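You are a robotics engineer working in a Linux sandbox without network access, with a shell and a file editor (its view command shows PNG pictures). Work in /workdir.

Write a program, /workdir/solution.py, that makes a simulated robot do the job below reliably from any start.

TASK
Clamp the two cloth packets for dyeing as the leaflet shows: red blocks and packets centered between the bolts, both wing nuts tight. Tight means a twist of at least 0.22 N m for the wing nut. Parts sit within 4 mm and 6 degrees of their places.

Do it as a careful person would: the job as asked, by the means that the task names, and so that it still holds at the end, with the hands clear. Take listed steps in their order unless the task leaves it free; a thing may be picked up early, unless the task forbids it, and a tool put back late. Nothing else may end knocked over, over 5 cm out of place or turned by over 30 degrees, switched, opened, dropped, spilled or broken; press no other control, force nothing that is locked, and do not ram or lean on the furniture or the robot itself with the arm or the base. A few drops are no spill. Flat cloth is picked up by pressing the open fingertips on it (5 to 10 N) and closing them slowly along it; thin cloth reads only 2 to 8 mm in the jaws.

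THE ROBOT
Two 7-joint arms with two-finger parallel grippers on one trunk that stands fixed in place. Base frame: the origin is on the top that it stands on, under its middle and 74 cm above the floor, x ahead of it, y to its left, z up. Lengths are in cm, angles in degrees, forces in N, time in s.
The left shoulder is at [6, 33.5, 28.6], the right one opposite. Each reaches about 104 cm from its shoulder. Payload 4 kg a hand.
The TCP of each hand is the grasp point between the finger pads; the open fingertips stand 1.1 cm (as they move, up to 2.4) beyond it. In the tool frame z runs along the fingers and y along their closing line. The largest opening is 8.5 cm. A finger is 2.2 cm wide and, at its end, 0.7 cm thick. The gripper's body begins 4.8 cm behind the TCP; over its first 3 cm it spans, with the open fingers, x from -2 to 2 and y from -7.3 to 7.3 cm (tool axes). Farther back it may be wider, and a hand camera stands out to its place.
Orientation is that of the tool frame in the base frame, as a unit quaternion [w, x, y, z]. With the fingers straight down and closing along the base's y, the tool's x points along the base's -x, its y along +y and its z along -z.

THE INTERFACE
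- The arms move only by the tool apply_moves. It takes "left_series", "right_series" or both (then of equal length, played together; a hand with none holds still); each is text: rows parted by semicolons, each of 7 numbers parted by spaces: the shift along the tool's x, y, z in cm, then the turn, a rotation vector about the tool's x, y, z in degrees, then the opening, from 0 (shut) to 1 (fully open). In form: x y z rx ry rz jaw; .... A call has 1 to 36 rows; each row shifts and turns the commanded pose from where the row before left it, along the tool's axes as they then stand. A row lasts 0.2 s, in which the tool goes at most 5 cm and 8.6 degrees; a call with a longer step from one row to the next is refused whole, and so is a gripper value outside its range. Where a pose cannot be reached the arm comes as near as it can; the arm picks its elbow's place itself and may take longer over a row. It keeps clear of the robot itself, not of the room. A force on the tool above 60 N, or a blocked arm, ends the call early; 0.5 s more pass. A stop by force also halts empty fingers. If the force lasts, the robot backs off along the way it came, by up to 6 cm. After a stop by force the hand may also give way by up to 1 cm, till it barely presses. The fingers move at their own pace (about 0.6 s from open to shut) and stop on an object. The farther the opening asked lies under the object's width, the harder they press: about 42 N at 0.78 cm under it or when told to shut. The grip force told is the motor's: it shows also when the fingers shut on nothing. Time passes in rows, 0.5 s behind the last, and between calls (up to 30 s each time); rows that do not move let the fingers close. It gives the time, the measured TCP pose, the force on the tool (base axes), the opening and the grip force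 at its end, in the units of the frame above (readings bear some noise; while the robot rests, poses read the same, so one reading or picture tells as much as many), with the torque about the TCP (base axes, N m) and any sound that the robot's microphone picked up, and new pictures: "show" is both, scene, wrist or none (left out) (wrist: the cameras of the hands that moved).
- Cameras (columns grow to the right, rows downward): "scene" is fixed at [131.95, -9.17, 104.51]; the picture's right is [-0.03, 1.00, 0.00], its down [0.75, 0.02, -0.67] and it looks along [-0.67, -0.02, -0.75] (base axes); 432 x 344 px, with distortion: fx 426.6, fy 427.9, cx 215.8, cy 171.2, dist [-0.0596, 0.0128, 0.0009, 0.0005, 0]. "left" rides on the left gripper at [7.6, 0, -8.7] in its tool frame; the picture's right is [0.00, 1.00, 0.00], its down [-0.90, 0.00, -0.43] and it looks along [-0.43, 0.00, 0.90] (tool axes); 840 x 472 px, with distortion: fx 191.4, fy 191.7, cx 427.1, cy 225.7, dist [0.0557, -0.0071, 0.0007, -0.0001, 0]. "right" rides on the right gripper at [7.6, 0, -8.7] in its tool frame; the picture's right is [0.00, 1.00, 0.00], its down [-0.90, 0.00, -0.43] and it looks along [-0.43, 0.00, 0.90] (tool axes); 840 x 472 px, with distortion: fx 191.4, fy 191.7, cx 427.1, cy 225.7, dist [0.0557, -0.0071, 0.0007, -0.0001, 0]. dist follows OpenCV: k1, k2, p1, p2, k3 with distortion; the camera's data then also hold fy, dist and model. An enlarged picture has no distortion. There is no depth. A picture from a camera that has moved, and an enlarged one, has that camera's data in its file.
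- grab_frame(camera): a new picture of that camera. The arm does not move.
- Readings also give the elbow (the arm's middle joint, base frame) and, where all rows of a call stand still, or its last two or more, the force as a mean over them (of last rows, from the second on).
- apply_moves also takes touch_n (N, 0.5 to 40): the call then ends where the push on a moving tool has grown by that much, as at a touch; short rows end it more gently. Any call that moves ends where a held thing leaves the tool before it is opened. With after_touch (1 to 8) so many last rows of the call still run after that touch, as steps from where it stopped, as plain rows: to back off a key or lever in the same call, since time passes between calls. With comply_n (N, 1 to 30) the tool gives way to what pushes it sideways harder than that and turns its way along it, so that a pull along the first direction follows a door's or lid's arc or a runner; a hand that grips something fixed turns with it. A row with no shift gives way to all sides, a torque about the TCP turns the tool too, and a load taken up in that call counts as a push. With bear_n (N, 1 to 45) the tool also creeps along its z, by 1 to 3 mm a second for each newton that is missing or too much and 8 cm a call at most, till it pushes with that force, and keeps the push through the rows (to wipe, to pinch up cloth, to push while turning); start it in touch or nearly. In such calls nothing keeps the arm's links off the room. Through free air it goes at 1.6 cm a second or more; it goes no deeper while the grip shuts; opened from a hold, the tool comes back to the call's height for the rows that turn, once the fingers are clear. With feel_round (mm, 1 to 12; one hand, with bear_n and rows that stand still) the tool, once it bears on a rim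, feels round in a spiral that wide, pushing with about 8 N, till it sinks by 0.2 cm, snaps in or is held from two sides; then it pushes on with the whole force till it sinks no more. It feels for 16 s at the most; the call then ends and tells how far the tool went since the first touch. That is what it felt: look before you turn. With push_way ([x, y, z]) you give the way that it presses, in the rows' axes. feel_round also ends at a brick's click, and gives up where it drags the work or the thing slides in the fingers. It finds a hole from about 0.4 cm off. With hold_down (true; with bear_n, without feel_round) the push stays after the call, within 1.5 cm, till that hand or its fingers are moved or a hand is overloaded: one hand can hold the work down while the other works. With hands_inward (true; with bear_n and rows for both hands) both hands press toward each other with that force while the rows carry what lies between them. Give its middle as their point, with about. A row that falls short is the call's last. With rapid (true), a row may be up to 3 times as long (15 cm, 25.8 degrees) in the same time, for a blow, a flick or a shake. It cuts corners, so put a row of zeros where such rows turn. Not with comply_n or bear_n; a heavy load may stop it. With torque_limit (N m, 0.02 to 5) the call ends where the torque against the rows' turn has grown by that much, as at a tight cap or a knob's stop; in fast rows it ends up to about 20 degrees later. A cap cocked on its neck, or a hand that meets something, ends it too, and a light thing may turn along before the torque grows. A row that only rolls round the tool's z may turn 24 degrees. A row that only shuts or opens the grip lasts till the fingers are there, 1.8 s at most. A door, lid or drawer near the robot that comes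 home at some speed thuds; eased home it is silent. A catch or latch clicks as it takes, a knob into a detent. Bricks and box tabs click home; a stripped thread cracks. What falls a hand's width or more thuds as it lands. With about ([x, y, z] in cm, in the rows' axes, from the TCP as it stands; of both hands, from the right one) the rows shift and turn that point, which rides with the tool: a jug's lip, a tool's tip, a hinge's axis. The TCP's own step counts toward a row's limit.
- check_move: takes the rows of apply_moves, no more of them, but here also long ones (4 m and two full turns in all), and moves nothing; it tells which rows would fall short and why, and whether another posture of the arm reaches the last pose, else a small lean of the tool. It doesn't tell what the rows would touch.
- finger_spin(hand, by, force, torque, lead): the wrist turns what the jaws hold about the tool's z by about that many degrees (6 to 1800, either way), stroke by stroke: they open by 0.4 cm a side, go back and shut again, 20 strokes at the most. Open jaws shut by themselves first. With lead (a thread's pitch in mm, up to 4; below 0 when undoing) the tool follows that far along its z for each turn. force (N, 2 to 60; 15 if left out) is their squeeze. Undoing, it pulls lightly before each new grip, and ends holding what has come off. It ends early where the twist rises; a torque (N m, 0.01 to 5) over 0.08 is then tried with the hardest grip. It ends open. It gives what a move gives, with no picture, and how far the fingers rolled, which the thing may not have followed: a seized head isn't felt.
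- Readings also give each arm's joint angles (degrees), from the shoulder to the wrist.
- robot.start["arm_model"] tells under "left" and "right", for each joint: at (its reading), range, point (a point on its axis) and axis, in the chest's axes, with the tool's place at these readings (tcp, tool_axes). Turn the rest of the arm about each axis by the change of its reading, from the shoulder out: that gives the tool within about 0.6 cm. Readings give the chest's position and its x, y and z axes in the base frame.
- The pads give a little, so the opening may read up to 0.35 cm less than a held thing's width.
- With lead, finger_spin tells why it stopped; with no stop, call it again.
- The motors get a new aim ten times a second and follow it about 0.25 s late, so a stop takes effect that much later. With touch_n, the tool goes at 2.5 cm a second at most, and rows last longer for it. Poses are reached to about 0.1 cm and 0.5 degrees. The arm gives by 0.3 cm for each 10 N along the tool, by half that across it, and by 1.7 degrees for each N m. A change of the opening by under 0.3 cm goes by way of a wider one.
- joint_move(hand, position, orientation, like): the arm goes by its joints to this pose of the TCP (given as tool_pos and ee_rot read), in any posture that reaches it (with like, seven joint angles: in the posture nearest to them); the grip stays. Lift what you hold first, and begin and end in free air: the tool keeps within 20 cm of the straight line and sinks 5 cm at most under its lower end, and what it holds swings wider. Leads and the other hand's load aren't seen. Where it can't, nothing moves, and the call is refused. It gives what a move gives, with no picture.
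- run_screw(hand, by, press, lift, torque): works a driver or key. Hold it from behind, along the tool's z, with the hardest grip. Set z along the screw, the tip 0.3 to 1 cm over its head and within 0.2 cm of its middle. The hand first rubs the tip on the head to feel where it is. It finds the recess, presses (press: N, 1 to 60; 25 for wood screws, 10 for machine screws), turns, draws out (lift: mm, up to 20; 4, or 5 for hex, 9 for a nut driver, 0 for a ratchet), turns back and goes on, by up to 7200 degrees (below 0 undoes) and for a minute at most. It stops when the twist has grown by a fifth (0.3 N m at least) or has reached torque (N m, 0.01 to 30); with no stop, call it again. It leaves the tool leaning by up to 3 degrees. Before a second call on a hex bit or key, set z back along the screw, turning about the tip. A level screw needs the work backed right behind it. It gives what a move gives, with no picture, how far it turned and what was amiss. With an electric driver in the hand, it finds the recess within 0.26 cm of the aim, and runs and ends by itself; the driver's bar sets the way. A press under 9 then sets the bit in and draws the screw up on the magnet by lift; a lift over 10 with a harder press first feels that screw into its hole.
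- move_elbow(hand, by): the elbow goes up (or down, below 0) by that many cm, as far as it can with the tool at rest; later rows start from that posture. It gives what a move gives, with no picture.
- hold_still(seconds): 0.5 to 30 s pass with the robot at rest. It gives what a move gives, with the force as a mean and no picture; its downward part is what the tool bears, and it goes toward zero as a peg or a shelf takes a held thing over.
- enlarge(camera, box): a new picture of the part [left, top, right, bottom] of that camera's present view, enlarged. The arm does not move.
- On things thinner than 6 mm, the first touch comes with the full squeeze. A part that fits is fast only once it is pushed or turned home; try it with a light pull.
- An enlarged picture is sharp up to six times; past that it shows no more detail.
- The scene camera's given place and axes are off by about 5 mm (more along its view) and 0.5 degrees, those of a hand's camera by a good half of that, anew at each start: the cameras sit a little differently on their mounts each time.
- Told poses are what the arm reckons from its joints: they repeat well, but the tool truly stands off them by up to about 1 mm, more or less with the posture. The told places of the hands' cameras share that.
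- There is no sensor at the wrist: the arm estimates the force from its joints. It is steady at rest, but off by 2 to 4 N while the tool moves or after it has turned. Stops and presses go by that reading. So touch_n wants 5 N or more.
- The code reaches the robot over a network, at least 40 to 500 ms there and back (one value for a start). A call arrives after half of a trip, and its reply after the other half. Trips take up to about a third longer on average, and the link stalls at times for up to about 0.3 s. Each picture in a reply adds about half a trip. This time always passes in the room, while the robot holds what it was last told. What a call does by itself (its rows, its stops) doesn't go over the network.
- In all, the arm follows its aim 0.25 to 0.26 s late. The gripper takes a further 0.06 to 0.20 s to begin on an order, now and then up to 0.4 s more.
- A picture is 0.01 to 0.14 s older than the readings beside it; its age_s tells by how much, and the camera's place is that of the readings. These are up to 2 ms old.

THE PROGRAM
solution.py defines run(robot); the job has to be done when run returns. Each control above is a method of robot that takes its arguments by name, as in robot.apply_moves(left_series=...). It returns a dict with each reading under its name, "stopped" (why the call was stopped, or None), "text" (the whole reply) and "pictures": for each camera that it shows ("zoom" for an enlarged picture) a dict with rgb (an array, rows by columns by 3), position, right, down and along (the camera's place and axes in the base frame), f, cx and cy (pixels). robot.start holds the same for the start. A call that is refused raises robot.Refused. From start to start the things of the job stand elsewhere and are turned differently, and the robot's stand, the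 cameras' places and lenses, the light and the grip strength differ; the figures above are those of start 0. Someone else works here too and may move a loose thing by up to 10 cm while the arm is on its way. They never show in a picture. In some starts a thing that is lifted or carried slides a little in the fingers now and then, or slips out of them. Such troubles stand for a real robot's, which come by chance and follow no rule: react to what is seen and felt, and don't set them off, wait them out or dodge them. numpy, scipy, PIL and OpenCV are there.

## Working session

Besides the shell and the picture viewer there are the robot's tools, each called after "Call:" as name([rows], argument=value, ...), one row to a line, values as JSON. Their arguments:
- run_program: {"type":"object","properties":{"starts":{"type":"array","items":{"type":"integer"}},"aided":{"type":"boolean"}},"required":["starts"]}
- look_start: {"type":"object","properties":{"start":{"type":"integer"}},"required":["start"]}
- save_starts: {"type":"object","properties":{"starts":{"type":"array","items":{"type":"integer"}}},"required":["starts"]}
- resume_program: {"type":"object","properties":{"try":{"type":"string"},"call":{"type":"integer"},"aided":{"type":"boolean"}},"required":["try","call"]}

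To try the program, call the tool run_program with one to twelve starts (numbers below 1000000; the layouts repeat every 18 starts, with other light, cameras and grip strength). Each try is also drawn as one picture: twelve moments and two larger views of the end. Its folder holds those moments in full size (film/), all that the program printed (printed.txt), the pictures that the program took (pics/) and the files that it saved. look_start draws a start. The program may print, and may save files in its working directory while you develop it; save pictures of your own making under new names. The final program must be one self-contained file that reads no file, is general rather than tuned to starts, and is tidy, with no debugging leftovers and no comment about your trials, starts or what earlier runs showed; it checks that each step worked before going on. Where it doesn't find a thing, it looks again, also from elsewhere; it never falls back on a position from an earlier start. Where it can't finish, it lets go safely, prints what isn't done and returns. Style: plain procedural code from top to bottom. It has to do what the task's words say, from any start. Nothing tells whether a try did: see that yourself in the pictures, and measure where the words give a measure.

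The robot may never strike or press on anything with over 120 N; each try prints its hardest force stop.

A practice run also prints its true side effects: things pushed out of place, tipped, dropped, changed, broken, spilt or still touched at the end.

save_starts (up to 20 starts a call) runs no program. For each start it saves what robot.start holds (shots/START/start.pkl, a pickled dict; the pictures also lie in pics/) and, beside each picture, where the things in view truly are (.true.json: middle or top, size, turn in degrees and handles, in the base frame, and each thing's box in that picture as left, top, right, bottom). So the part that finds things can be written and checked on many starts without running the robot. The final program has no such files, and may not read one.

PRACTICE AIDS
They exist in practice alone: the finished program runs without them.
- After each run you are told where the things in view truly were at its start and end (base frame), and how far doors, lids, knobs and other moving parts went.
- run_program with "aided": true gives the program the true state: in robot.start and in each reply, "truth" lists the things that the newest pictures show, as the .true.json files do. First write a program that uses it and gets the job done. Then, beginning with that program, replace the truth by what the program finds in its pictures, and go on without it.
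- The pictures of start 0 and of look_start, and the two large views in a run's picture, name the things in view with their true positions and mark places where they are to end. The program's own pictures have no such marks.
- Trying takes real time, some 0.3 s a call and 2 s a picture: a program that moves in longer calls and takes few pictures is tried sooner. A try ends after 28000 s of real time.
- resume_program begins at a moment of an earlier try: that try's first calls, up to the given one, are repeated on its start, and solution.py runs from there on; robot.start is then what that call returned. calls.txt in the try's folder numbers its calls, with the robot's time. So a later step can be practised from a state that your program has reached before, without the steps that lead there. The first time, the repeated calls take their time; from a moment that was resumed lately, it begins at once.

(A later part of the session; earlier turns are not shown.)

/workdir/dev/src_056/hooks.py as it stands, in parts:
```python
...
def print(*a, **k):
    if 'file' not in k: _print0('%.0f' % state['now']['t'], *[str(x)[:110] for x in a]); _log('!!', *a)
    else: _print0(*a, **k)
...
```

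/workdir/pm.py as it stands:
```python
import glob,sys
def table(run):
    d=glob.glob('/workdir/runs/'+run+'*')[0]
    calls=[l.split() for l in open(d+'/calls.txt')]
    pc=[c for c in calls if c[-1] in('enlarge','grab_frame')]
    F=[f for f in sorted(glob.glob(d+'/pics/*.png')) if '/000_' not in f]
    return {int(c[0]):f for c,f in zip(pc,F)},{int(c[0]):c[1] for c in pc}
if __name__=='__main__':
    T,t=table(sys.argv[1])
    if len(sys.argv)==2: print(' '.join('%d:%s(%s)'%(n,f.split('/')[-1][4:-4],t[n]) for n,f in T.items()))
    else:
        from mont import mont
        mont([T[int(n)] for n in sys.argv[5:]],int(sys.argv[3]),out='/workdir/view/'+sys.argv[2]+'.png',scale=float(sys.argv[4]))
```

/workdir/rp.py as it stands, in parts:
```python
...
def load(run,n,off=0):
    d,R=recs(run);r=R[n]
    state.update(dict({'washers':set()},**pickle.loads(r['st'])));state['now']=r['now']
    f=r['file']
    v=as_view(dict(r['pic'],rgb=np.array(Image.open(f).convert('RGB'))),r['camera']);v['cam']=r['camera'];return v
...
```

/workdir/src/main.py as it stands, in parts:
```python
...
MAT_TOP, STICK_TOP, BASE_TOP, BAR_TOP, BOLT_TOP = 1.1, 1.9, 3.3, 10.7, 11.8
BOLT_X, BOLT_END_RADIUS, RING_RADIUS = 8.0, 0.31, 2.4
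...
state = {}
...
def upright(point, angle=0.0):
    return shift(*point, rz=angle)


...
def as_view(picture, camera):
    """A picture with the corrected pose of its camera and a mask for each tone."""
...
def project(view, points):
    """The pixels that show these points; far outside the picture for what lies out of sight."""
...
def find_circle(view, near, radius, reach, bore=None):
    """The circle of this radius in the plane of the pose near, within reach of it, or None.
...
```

View /workdir/runs/061_start755/film.png

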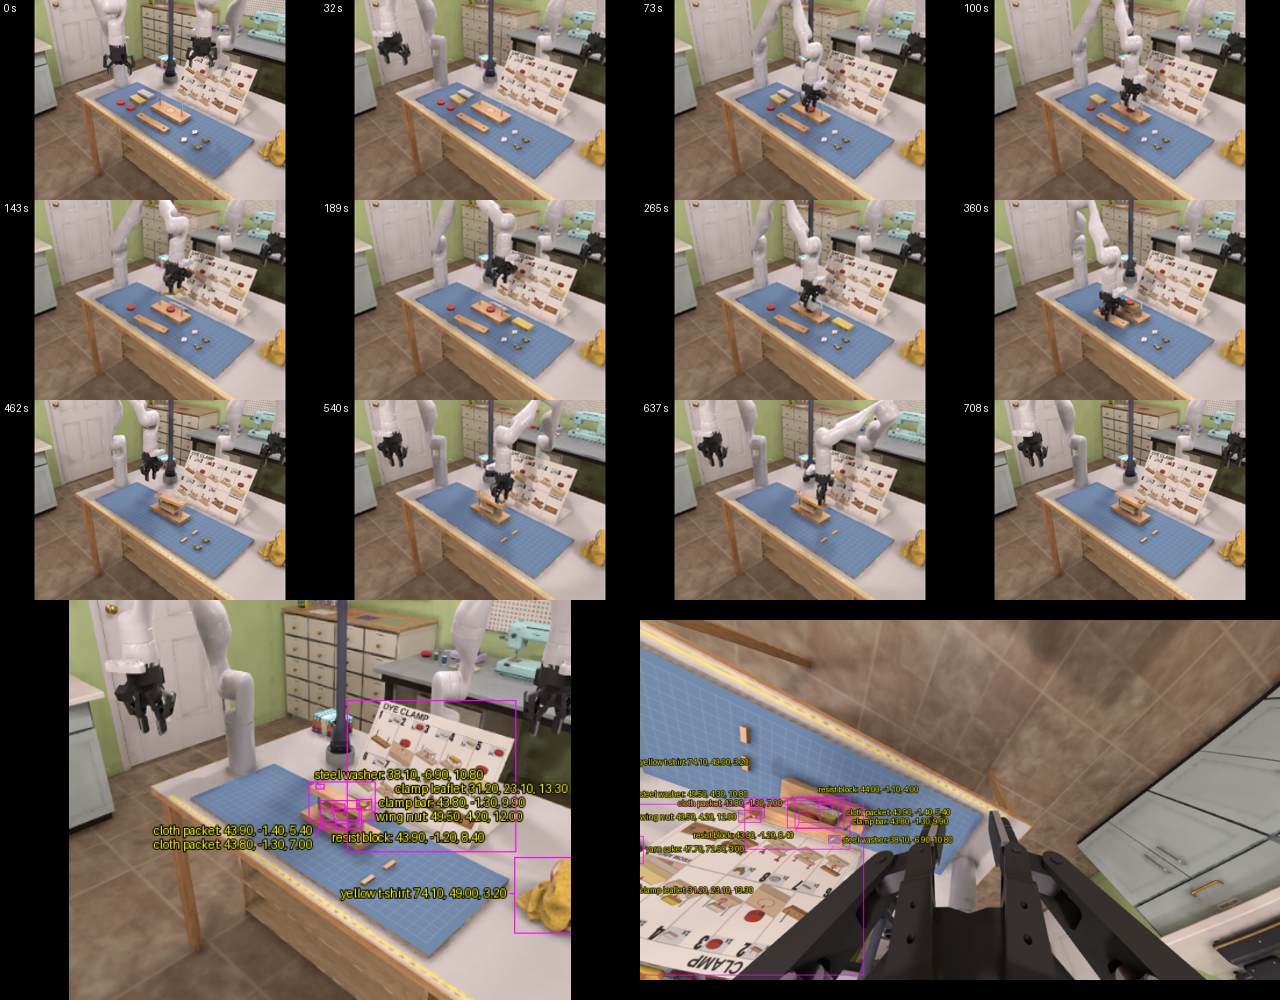

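View /workdir/runs/061_start746/film.png

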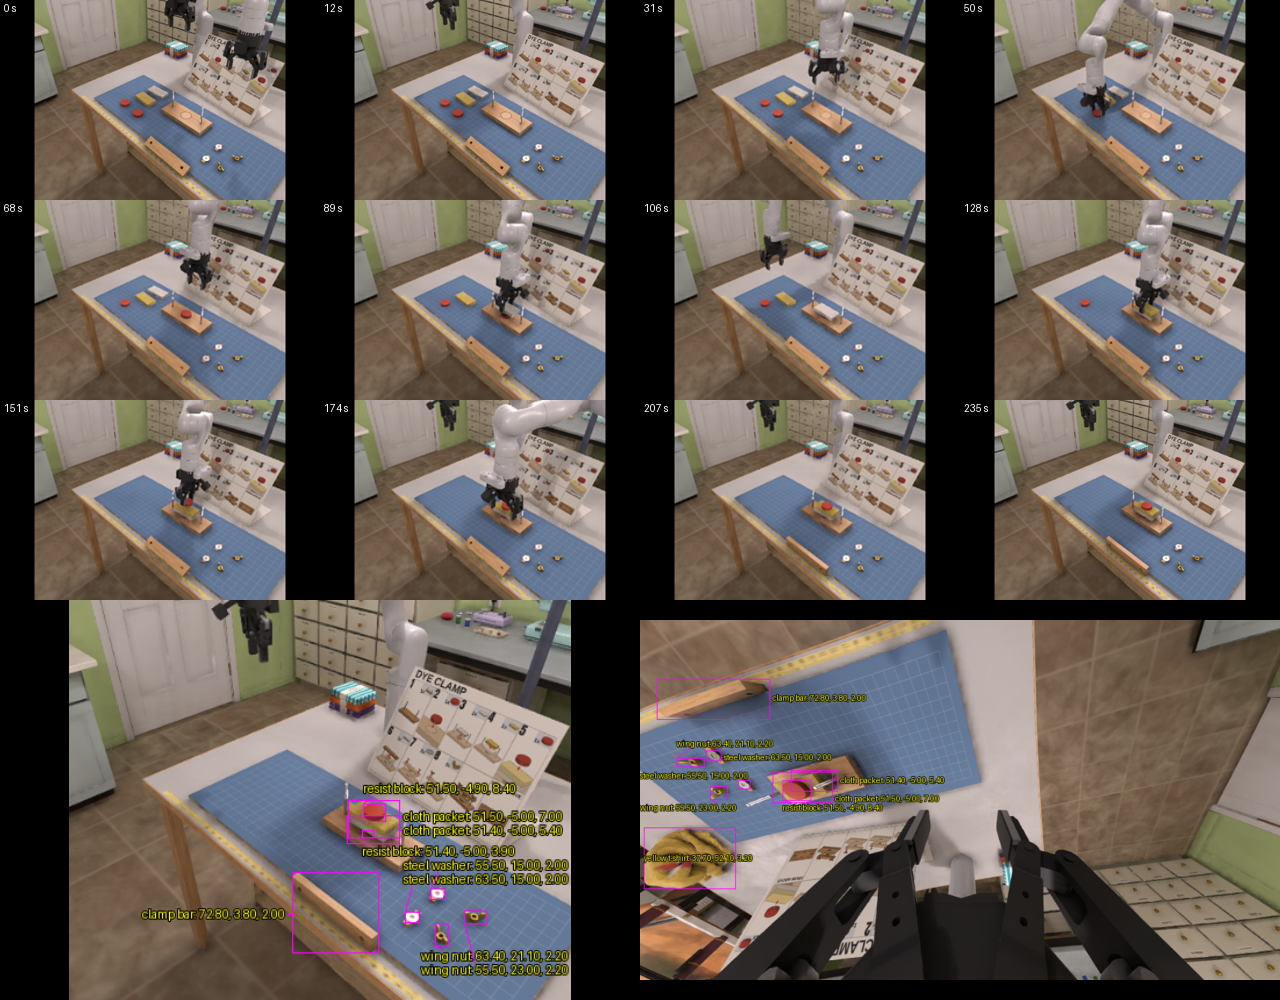

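```bash
cd /workdir; python3 pm.py 061_start755 a 5 0.4 254 256 263 264 271 273 275 277 278 280 282 288 289 297 299 301 327 329 331 334; python3 pm.py 061_start746 b 3 0.55 95 99 105 106 109 121; sed -n 250,300p runs/061_start755/calls.txt | tr '\n' ';'
```

```text
250 460.6 s grab_frame;251 461.7 s grab_frame;252 466.3 s apply_moves;253 469.4 s apply_moves;254 469.7 s enlarge;255 473.2 s apply_moves;256 473.5 s enlarge;257 474.7 s apply_moves;258 477.2 s apply_moves;259 478.8 s apply_moves;260 480.1 s apply_moves;261 481.3 s apply_moves;262 485.7 s apply_moves;263 485.9 s enlarge;264 486.5 s enlarge;265 488.8 s apply_moves;266 489.7 s apply_moves;267 491.3 s apply_moves;268 496.4 s apply_moves;269 497.8 s apply_moves;270 501.9 s apply_moves;271 502.2 s enlarge;272 504.0 s apply_moves;273 504.2 s enlarge;274 506.0 s apply_moves;275 506.3 s enlarge;276 508.1 s apply_moves;277 508.3 s enlarge;278 508.8 s grab_frame;279 511.9 s apply_moves;280 512.2 s enlarge;281 515.7 s apply_moves;282 516.0 s enlarge;283 518.7 s apply_moves;284 520.3 s apply_moves;285 521.6 s apply_moves;286 522.8 s apply_moves;287 527.1 s apply_moves;288 527.4 s enlarge;289 528.1 s enlarge;290 530.3 s apply_moves;291 531.2 s apply_moves;292 532.2 s apply_moves;293 533.5 s apply_moves;294 538.7 s apply_moves;295 540.2 s apply_moves;296 544.4 s apply_moves;297 544.6 s enlarge;298 545.8 s apply_moves;299 546.0 s enlarge;300 549.8 s apply_moves;
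```

View /workdir/view/a.png

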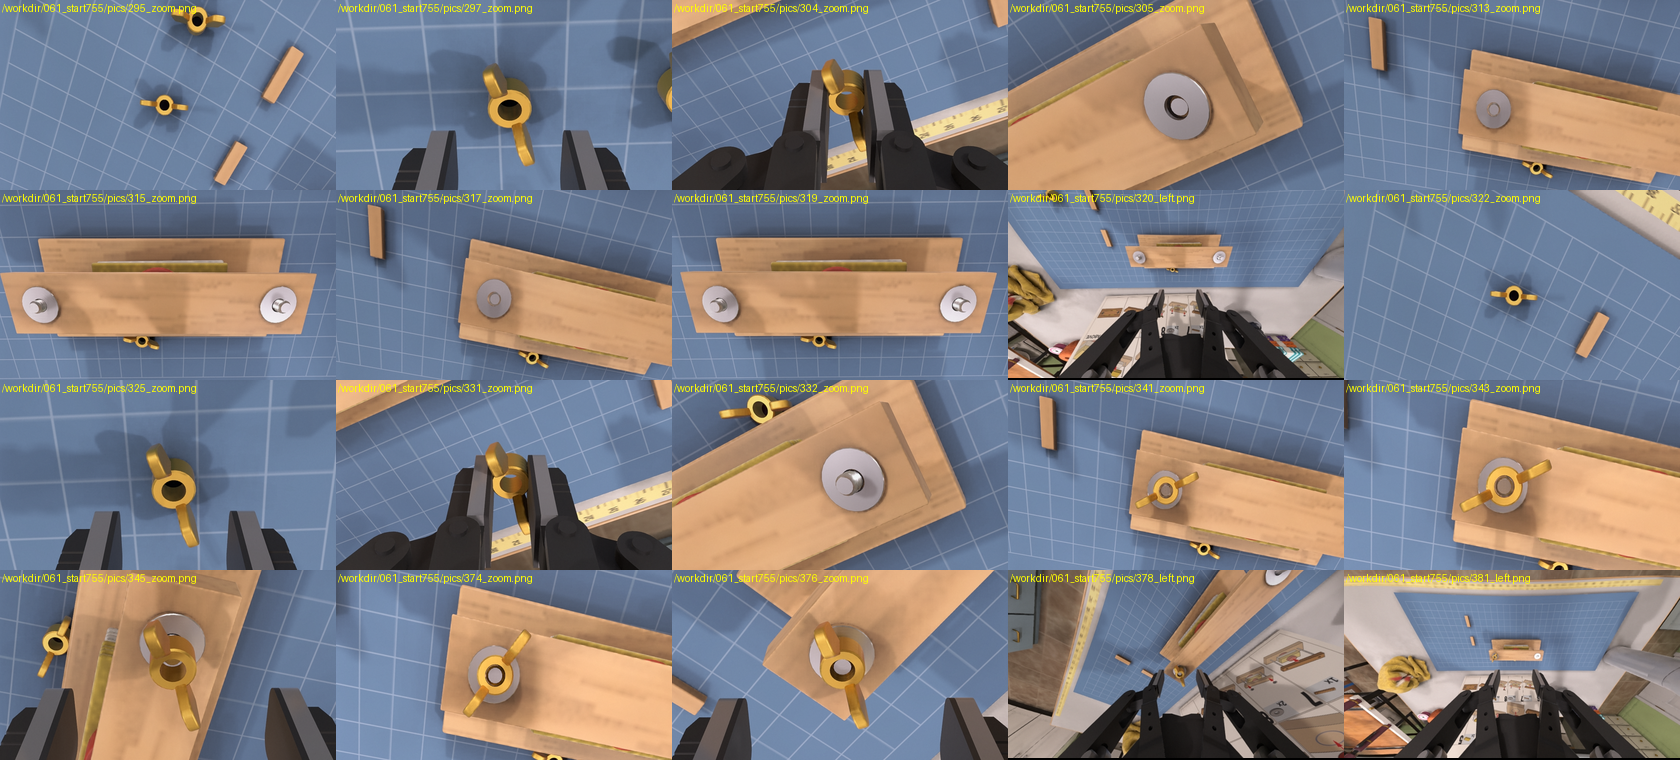

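View /workdir/view/b.png

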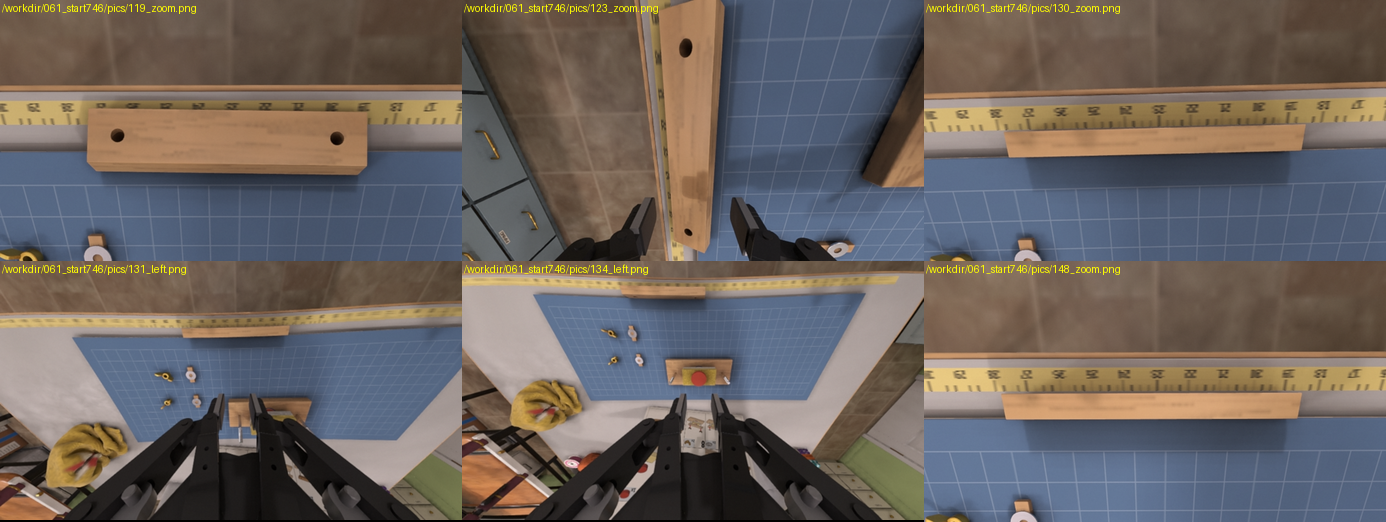

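```bash
cd /workdir; sed -n 1,310p src/b_vision.py
```

```text
# ---------------------------------------------------------------- pictures

def as_view(picture, camera):
    """A picture with the corrected pose of its camera and a mask for each tone."""
    view = dict(picture, told=np.eye(4))
    view['told'][:3] = np.column_stack([picture[key] for key in ('right', 'down', 'along', 'position')])
    if camera in HANDS:
        view['told'][:3, 3] = transform(tool(camera), [CAMERA_X, 0, CAMERA_Z])
    view['pose'] = view['told'] @ state['mount'].get(camera, np.eye(4))
    view['rgb'] = np.asarray(picture['rgb'], np.float32)
    logs = np.log(cv2.GaussianBlur(view['rgb'], (0, 0), 0.8) + 4)
    tone = np.dstack([logs[..., 0] - logs[..., 1], logs[..., 1] - logs[..., 2], logs.mean(axis=2)])
    blue = (tone[..., 0] < -0.05) & (tone[..., 1] < -0.08) & (tone[..., 2] > 3.5)
    if blue.mean() > 0.05 or (camera not in state['mat_tone'] and blue.any()):
        state['mat_tone'][camera] = np.median(tone[blue], axis=0)
    tone -= state['mat_tone'].get(camera, (-0.15, -0.2, 4.8))
    nearest = np.argmin([np.hypot(tone[..., 0] - a, tone[..., 1] - b) for a, b in TONES.values()], axis=0)
    for index, name in enumerate(TONES):
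        darkest = {'white': -0.2, 'wood': -0.7, 'red': -1.4}.get(name, -1.0)
        view[name] = np.float32((nearest == index) & (tone[..., 2] > darkest))
    return view


def project(view, points):
    """The pixels that show these points; far outside the picture for what lies out of sight."""
    local = transform(np.linalg.inv(view['pose']), points)
    x, y = np.moveaxis(local[..., :2] / np.maximum(local[..., 2:], 1e-3), -1, 0)
    k1, k2, p1, p2, k3 = view.get('dist', np.zeros(5))
    r2 = np.minimum(x * x + y * y, 7.0)
    gain = 1 + r2 * (k1 + r2 * (k2 + r2 * k3))
    x, y = x * gain + 2 * p1 * x * y + p2 * (r2 + 2 * x * x), y * gain + 2 * p2 * x * y + p1 * (r2 + 2 * y * y)
    pixels = np.stack([view['cx'] + view['f'] * x, view['cy'] + view.get('fy', view['f']) * y], axis=-1)
    return np.clip(pixels, -1e4, 1e4)


def sample(image, pixels):
    return cv2.remap(image, np.float32(pixels), None, cv2.INTER_LINEAR)


def shows(view, layer, points):
    """What a layer of the view (a tone's mask, or 'rgb') holds at this grid of points."""
    return sample(view[layer], project(view, points))


def grid(pose, half, cell):
    """The points of a square in the pose's x-y plane; rows run along y, columns along x."""
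    ticks = np.arange(-round(half / cell), round(half / cell) + 1) * cell
    x, y = np.meshgrid(ticks, ticks)
    return transform(pose, np.dstack([x, y, np.zeros_like(x)]))


def box(pose, half_x, half_y, low=0.0, high=0.0):
    return transform(pose, list(itertools.product((-half_x, half_x), (-half_y, half_y), (low, high))))


def look(camera):
    return as_view(call('grab_frame', camera=camera)['pictures'][camera], camera)


def look_at(hand, points):
    """An enlarged picture of these points from the hand's camera."""
    lens = dict(state['lens'][hand], pose=tool(hand) @ state['lens'][hand]['in_tool'] @ state['mount'][hand])
    size = np.array(lens['rgb'].shape[1::-1], float)
    pixels = np.clip(project(lens, points), 0, size)
    half = size / 2 * np.clip((np.ptp(pixels, axis=0) / size).max(), 1 / 6, 1)
    middle = np.clip((pixels.min(axis=0) + pixels.max(axis=0)) / 2, half, size - half)
    frame = [int(value) for value in np.r_[middle - half, middle + half]]
    return as_view(call('enlarge', camera=hand, box=frame)['pictures']['zoom'], hand)


# ---------------------------------------------------------------- fitting shapes to pictures

def circle(radius, z=0.0, x=0.0):
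    angles = np.linspace(0, 2 * np.pi, 48, endpoint=False)
    return np.column_stack([x + radius * np.cos(angles), radius * np.sin(angles), np.full(48, z)])


def bodies(kind):
    """The convex pieces of a part, each as its corners."""
    _, length, width, height = KIT[kind]
    if kind not in ROUND:
        return [box(np.eye(4), length / 2, width / 2, 0, height)]
    pieces = [np.vstack([circle(width / 2), circle(width / 2, height - (0.07 if kind == 'nut' else 0))])]
    if kind == 'nut':
        pieces += [np.array([(side * x, y, z) for x, z in WING for y in (-0.19, 0.19)]) for side in (-1, 1)]
    return pieces


def holes(kind):
    """The upper rims of a part's holes."""
    places = (-BOLT_X, BOLT_X) if kind == 'bar' else (0,)
    return [circle(HOLE_RADIUS[kind], KIT[kind][3], x) for x in places] if kind in HOLE_RADIUS else []


def outline(view, pose, pieces, rims):
    """Points on the pieces' joint silhouette and on the rims, and their normals in the picture."""
    hulls = []
    for corners in pieces + rims:
        pixels = np.float32(project(view, transform(pose, corners)))
        order = cv2.convexHull(pixels, returnPoints=False)[:, 0]
        hulls.append((corners[order], pixels[order]))
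    points, normals = [], []
    for index, (corners, pixels) in enumerate(hulls):
        sides = np.roll(pixels, -1, axis=0) - pixels
        lengths = np.linalg.norm(sides, axis=1) + 1e-6
        count = 80 if index == 0 else 36
        along = np.interp((np.arange(count) + 0.5) / count * lengths.sum(), np.r_[0, np.cumsum(lengths)],
                          np.arange(len(lengths) + 1))
        for side, share in zip(along.astype(int), along % 1):
            pixel = tuple(float(value) for value in pixels[side] + share * sides[side])
            others = [hull for other, (_, hull) in enumerate(hulls[:len(pieces)]) if other != index < len(pieces)]
            if all(cv2.pointPolygonTest(hull, pixel, False) < 0 for hull in others):
                points.append(corners[side] + share * (corners[(side + 1) % len(corners)] - corners[side]))
                normals.append(np.array([sides[side, 1], -sides[side, 0]]) / lengths[side])
    return np.array(points), np.array(normals)


def fit(view, tone, pieces, rims, start, give, bands):
    """Fits a shape to the edges of a tone's mask, or to any edges if the tone is 'rgb'.

    give tells how freely each of the pose's six numbers may change; each of the bands is how far
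    one round searches. Returns the pose and the share of the outline that lies on an edge.
    """
    change, give = np.zeros(6), np.array(give, float)
    for band in bands:
        pose = start @ shift(*change * give)
        points, normals = outline(view, pose, pieces, rims)
        scale = view['f'] / np.maximum(transform(between(view['pose'], pose), points)[:, 2], 1.0)
        pixels = project(view, transform(pose, points))
        offsets = np.linspace(-band, band, 41) * scale[:, None]
        lines = pixels[:, None] + normals[:, None] * offsets[..., None]
        slope = gaussian_filter1d(sample(view[tone], lines), 2, axis=1, order=1)
        slope = np.linalg.norm(slope, axis=2) / 40 if tone == 'rgb' else -slope
        best = (slope * np.exp(-0.5 * np.linspace(-1, 1, 41) ** 2)).argmax(axis=1)
        rows = np.arange(len(points))
        inside = sample(np.ones_like(view['mat']), lines).min(axis=1) > 0.99
        seen = inside & (slope[rows, best] > 0.02) & (best > 1) & (best < 39)
        found = lines[rows, best]

        def misses(values):
            moved = project(view, transform(start @ shift(*values * give), points))
            return (((moved - found) * normals).sum(axis=1) / scale)[seen]

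        change = least_squares(lambda values: np.r_[misses(values) / (band / 5), 0.5 * values], change,
                               loss='cauchy').x
    return start @ shift(*change * give), (np.abs(misses(change)) < band / 3).sum() / len(points)


def find_circle(view, near, radius, reach, bore=None):
    """The circle of this radius in the plane of the pose near, within reach of it, or None.

    With a bore, a second circle of that radius is sought along with it, about the same middle.
    """
    cell, radii = radius / 16, [radius] + [bore] * bool(bore)
    image = cv2.GaussianBlur(shows(view, 'rgb', grid(near, reach + 1.3 * radius, cell)), (0, 0), 1.0)
    gx, gy = cv2.Sobel(image, -1, 1, 0) / 8, cv2.Sobel(image, -1, 0, 1) / 8
    xx, xy, yy = (gx * gx).sum(axis=2), (gx * gy).sum(axis=2), (gy * gy).sum(axis=2)
    x, y = np.meshgrid(np.arange(-20.0, 21), np.arange(-20.0, 21))
    r2 = x * x + y * y + 1e-6
    rings = [np.exp(-0.5 * (np.sqrt(r2) - each / cell) ** 2) for each in radii]
    ring = np.mean([each / each.sum() for each in rings], axis=0) / r2
    votes = (cv2.filter2D((xx - yy) / (xx + yy + 12), -1, ring * (x * x - y * y))
             + cv2.filter2D(2 * xy / (xx + yy + 12), -1, ring * 2 * x * y))[20:-20, 20:-20]
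    row, column = np.array(np.unravel_index(votes.argmax(), votes.shape)) - len(votes) // 2
    start = near @ shift(column * cell, row * cell)
    pose, share = fit(view, 'rgb', [], [circle(each) for each in radii], start, (radius, radius, 1, 0, 0, 0),
                      (0.25 * radius, 0.15 * radius))
    if votes.max() < 0.35 or share < 0.45:
        return None
    eye, middle = transform(np.linalg.inv(near), [view['pose'][:3, 3], pose[:3, 3]])
    return near @ shift(*eye + (middle - eye) * eye[2] / (eye[2] - middle[2]))


def footprint(kind, angle, cell):
    """On a grid round the part's middle, how far each cell lies outside the part."""
    _, length, width, _ = KIT[kind]
    x, y, _ = np.moveaxis(grid(shift(rz=-angle), length / 2 + 4.5, cell), -1, 0)
    return np.hypot(x, y) - width / 2 if kind in ROUND else np.maximum(abs(x) - length / 2, abs(y) - width / 2)


def mean_under(image, mask):
    return cv2.filter2D(image, -1, np.float32(mask / mask.sum()), borderType=cv2.BORDER_CONSTANT)


def off_clamp(view):
    """A mask of the pixels in which the clamp, as far as it is built, does not show."""
    mask = np.ones_like(view['mat'])
    stack = box(state['base'], 10.4 if state['top'] > 10 else 5.4, 2.8, 0, state['top'] - MAT_TOP)
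    for corners in box(state['base'], 11.2, 4.7, 0, 2.3), stack:
        cv2.fillConvexPoly(mask, cv2.convexHull(np.int32(project(view, corners))), 0)
    return mask


def spot(view, kind, near, half, loose=False):
    """Rough poses of a part that lies at the height of near and within half of it, the best first.

    A loose part is sought off the clamp, on the mat or close by it.
    """
    tone, length, width, height = KIT[kind]
    cell, gap, weight, least = (0.1, 0.5, 2.0, 0.3) if length < 3 else (0.25, 0.4, 1.0, 0.4 if kind == 'base' else 0.55)
    points = grid(upright(near[:3, 3] + [0, 0, height / 2]), half + length / 2 + 2, cell)
    pixels = project(view, points)
    own, mat = sample(view[tone] * off_clamp(view) if loose else view[tone], pixels), sample(view['mat'], pixels)
    if loose:
        own *= off_mat(points) < (-0.3 if tone == 'white' else 9)
    angles = [0] if kind in ROUND else np.arange(0, 180, 5)
    scores = []
    for angle in angles:
        outside = footprint(kind, angle, cell)
        body = (outside < 0) & (outside > (-0.7 if kind == 'washer' else -width))
        rim = (outside > gap) & (outside < gap + 1.2)
        score = mean_under(own, body) - weight * mean_under(own, rim)
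        if kind in ('base', 'bar') or (loose and tone == 'white'):
            score *= np.minimum(1, 3 * mean_under(mat, rim))
        scores.append(score)
    best, turn = np.max(scores, axis=0), np.argmax(scores, axis=0)
    best[np.abs(points - near[:3, 3])[..., :2].max(axis=2) > half] = 0
    poses = []
    while len(poses) < 8 and best.max() > least:
        index = np.unravel_index(best.argmax(), best.shape)
        poses.append(upright([*points[index][:2], near[2, 3]], angles[turn[index]]))
        best[np.linalg.norm(points - points[index], axis=2) < max(2.2, 0.7 * length)] = 0
    return poses


def long_axis(points):
    """The direction in which these points spread the most."""
    (xx, xy), (_, yy) = np.cov(points[:, :2].T)
    return np.degrees(np.arctan2(2 * xy, xx - yy)) / 2


def wing_angle(view, nut):
    """The direction of a nut's wings in a picture from above, or None unless both show as thin blades."""
    level = upright(transform(nut, [0, 0, 1.8]))
    points = grid(level, 2.4, 0.04)
    offsets = (points - level[:3, 3])[..., :2]
    radius = np.linalg.norm(offsets, axis=2)
    wings = offsets[(shows(view, 'yellow', points) > 0.5) & (radius > 1.15) & (radius < 2.1)]
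    if not 0.16 < len(wings) * 0.04 ** 2 < 1.25 or np.linalg.norm(wings.mean(axis=0)) > 0.9:
        return None
    return long_axis(wings)


def measure_fallen(view, rough):
    """The place to grip a nut that lies on its side across its wings, with x away from its hub, or None."""
    points = grid(rough @ shift(z=0.6), 4.0, 0.05)
    count, labels, sizes, _ = cv2.connectedComponentsWithStats(np.uint8(shows(view, 'yellow', points) > 0.5))
    patches = [points[labels == index] for index in range(1, count) if 4 < sizes[index, -1] * 0.05 ** 2 < 7]
    for patch in patches:
        middle = at_height(upright(patch.mean(axis=0), long_axis(patch) + 90), rough[2, 3])
        x, y, _ = transform(np.linalg.inv(middle), patch).T
        if 3.4 < np.ptp(y) < 4.6 and abs(x[abs(y) < 0.5].mean()) > 0.25:
            return middle @ shift(0, (y.min() + y.max()) / 2, rz=180 * (x[abs(y) < 0.5].mean() > 0)) @ shift(0.15)
    return None


def measure(view, kind, rough, reach=0.9):
    """The exact pose of a part that lies flat near the rough pose, or None."""
    tone, _, width, height = KIT[kind]
    if kind == 'fallen nut':
        return measure_fallen(view, rough)
    if kind in ('washer', 'nut'):
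        top = find_circle(view, rough @ shift(z=height), width / 2 if kind == 'washer' else HOLE_RADIUS[kind], reach)
        if top is None:
            return None
        pose = top @ shift(z=-height)
        angle = wing_angle(view, pose) if kind == 'nut' else 0
        return None if angle is None else upright(pose[:3, 3], angle)
    pose, share = fit(view, tone, bodies(kind), [], rough, (1, 1, 0, 0, 0, 10 * (kind not in ROUND)), (1.2, 0.6, 0.4))
    return pose if share > 0.4 else None


def measure_height(view, kind, flat):
    """The pose of a loose part, raised if it shows so large that it rests on another; None if it fits ill."""
    give = (1, 1, 2, 0, 0, 10 * (kind not in ROUND))
    pose, share = fit(view, KIT[kind][0], bodies(kind), [], flat, give, (0.8, 0.5, 0.3))
    if share < 0.5:
        return None
    return pose if pose[2, 3] > flat[2, 3] + 0.5 and off_mat(flat[:3, 3]) < -2 else flat


def measure_held(view, kind, pose):
    """The exact pose of a part that the fingers took at this pose, or None if it is far from it."""
    tone, _, width, height = KIT[kind]
    if kind == 'washer':
        middle = pose @ shift(z=height)
        seen = find_circle(view, middle, width / 2, 1.0, HOLE_RADIUS[kind])
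        if seen is None:
            return None
        # Its size tells the distance poorly. Where it shows is taken for a slide along the fingers.
        eye, point = between(middle, view['pose'])[:3, 3], between(middle, seen)[:3, 3]
        ray = point - eye
        return pose @ shift(*eye - ray * (eye[:2] @ ray[:2]) / (ray[:2] @ ray[:2]))
    if kind == 'nut':
        fits = [fit(view, tone, bodies(kind), [], pose @ shift(z=z), (0.02, 0.1, 0.3, 0, 0, 1), (0.3, 0.2, 0.12))
                for z in (0, -0.4, 0.4)]
        rough, _ = max(fits, key=lambda found: found[1])
        seen, share = fit(view, 'rgb', bodies(kind), holes(kind), rough, (0.1, 0.1, 0.3, 0, 0, 3), (0.15, 0.1, 0.07))
        return seen if share > 0.45 and apart(seen, pose) < 0.3 and abs(seen[2, 3] - pose[2, 3]) < 0.5 else None
    if kind == 'bar':
        hole = find_circle(view, pose @ shift(BOLT_X, 0, height), HOLE_RADIUS[kind], 2.0)
        if hole is None:
            return None
        seen, share = fit(view, 'rgb', bodies(kind), holes(kind), hole @ shift(-BOLT_X, 0, -height),
                          (0.3, 0.1, 0.3, 0, 5, 1), (0.5, 0.3, 0.15))
    else:
        seen, share = fit(view, tone, bodies(kind), [], pose, (1, 0.1, 0.1, 0, 3, 1), (1.2, 0.6, 0.4))
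    return seen if share > 0.4 and abs(between(pose, seen)[1, 3]) < 0.3 else None
```

```bash
cd /workdir; python3 pm.py 061_start755 a 4 0.5 197 198 210 221 222 227 242 243 249 264 273 289; cat > /tmp/t.py <<'E'
import sys,json,glob; sys.path.insert(0,'/workdir'); sys.path.insert(0,'/workdir/src')
from main import *
import pm
from PIL import Image
np.set_printoptions(precision=2,suppress=True)
state.update(mount={},mat_tone={})
def view(f):
    j=json.load(open(f[:-4]+'.json')); j['rgb']=np.array(Image.open(f).convert('RGB'))
    return as_view(j,'x')
T,_=pm.table('061_start755')
for n in 222,227,243,249,264,271,289:
    v=view(T[n])
    for b in (49.5,4.3),(38.1,-6.9):
        if np.abs(project(v,[*b,11])-[420,236]).max()>400: continue
        w=find_circle(v,upright([*b,BAR_TOP+.1]),1.2,0.8)
        e=find_circle(v,upright([*b,BOLT_TOP]),BOLT_END_RADIUS,0.8)
        print(n,b,'eye',v['pose'][:3,3],'washer',None if w is None else w[:2,3],'end',None if e is None else e[:2,3])
E
python3 /tmp/t.py
```

```text
222 (49.5, 4.3) eye [54.34  4.47 23.49] washer None end [48.99  4.05]
227 (49.5, 4.3) eye [49.23  4.19 26.68] washer [49.31  3.98] end [49.37  3.97]
243 (38.1, -6.9) eye [38.26 -6.58 23.35] washer None end [37.98 -7.26]
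249 (38.1, -6.9) eye [37.83 -7.13 26.6 ] washer [37.92 -7.24] end [37.96 -7.25]
264 (49.5, 4.3) eye [52.82  7.93 24.31] washer [49.4   3.74] end [49.73  4.1 ]
271 (49.5, 4.3) eye [49.11  3.76 26.8 ] washer [49.26  4.12] end [49.24  4.07]
289 (49.5, 4.3) eye [52.79  7.77 24.39] washer [49.73  4.1 ] end [49.71  4.08]
```

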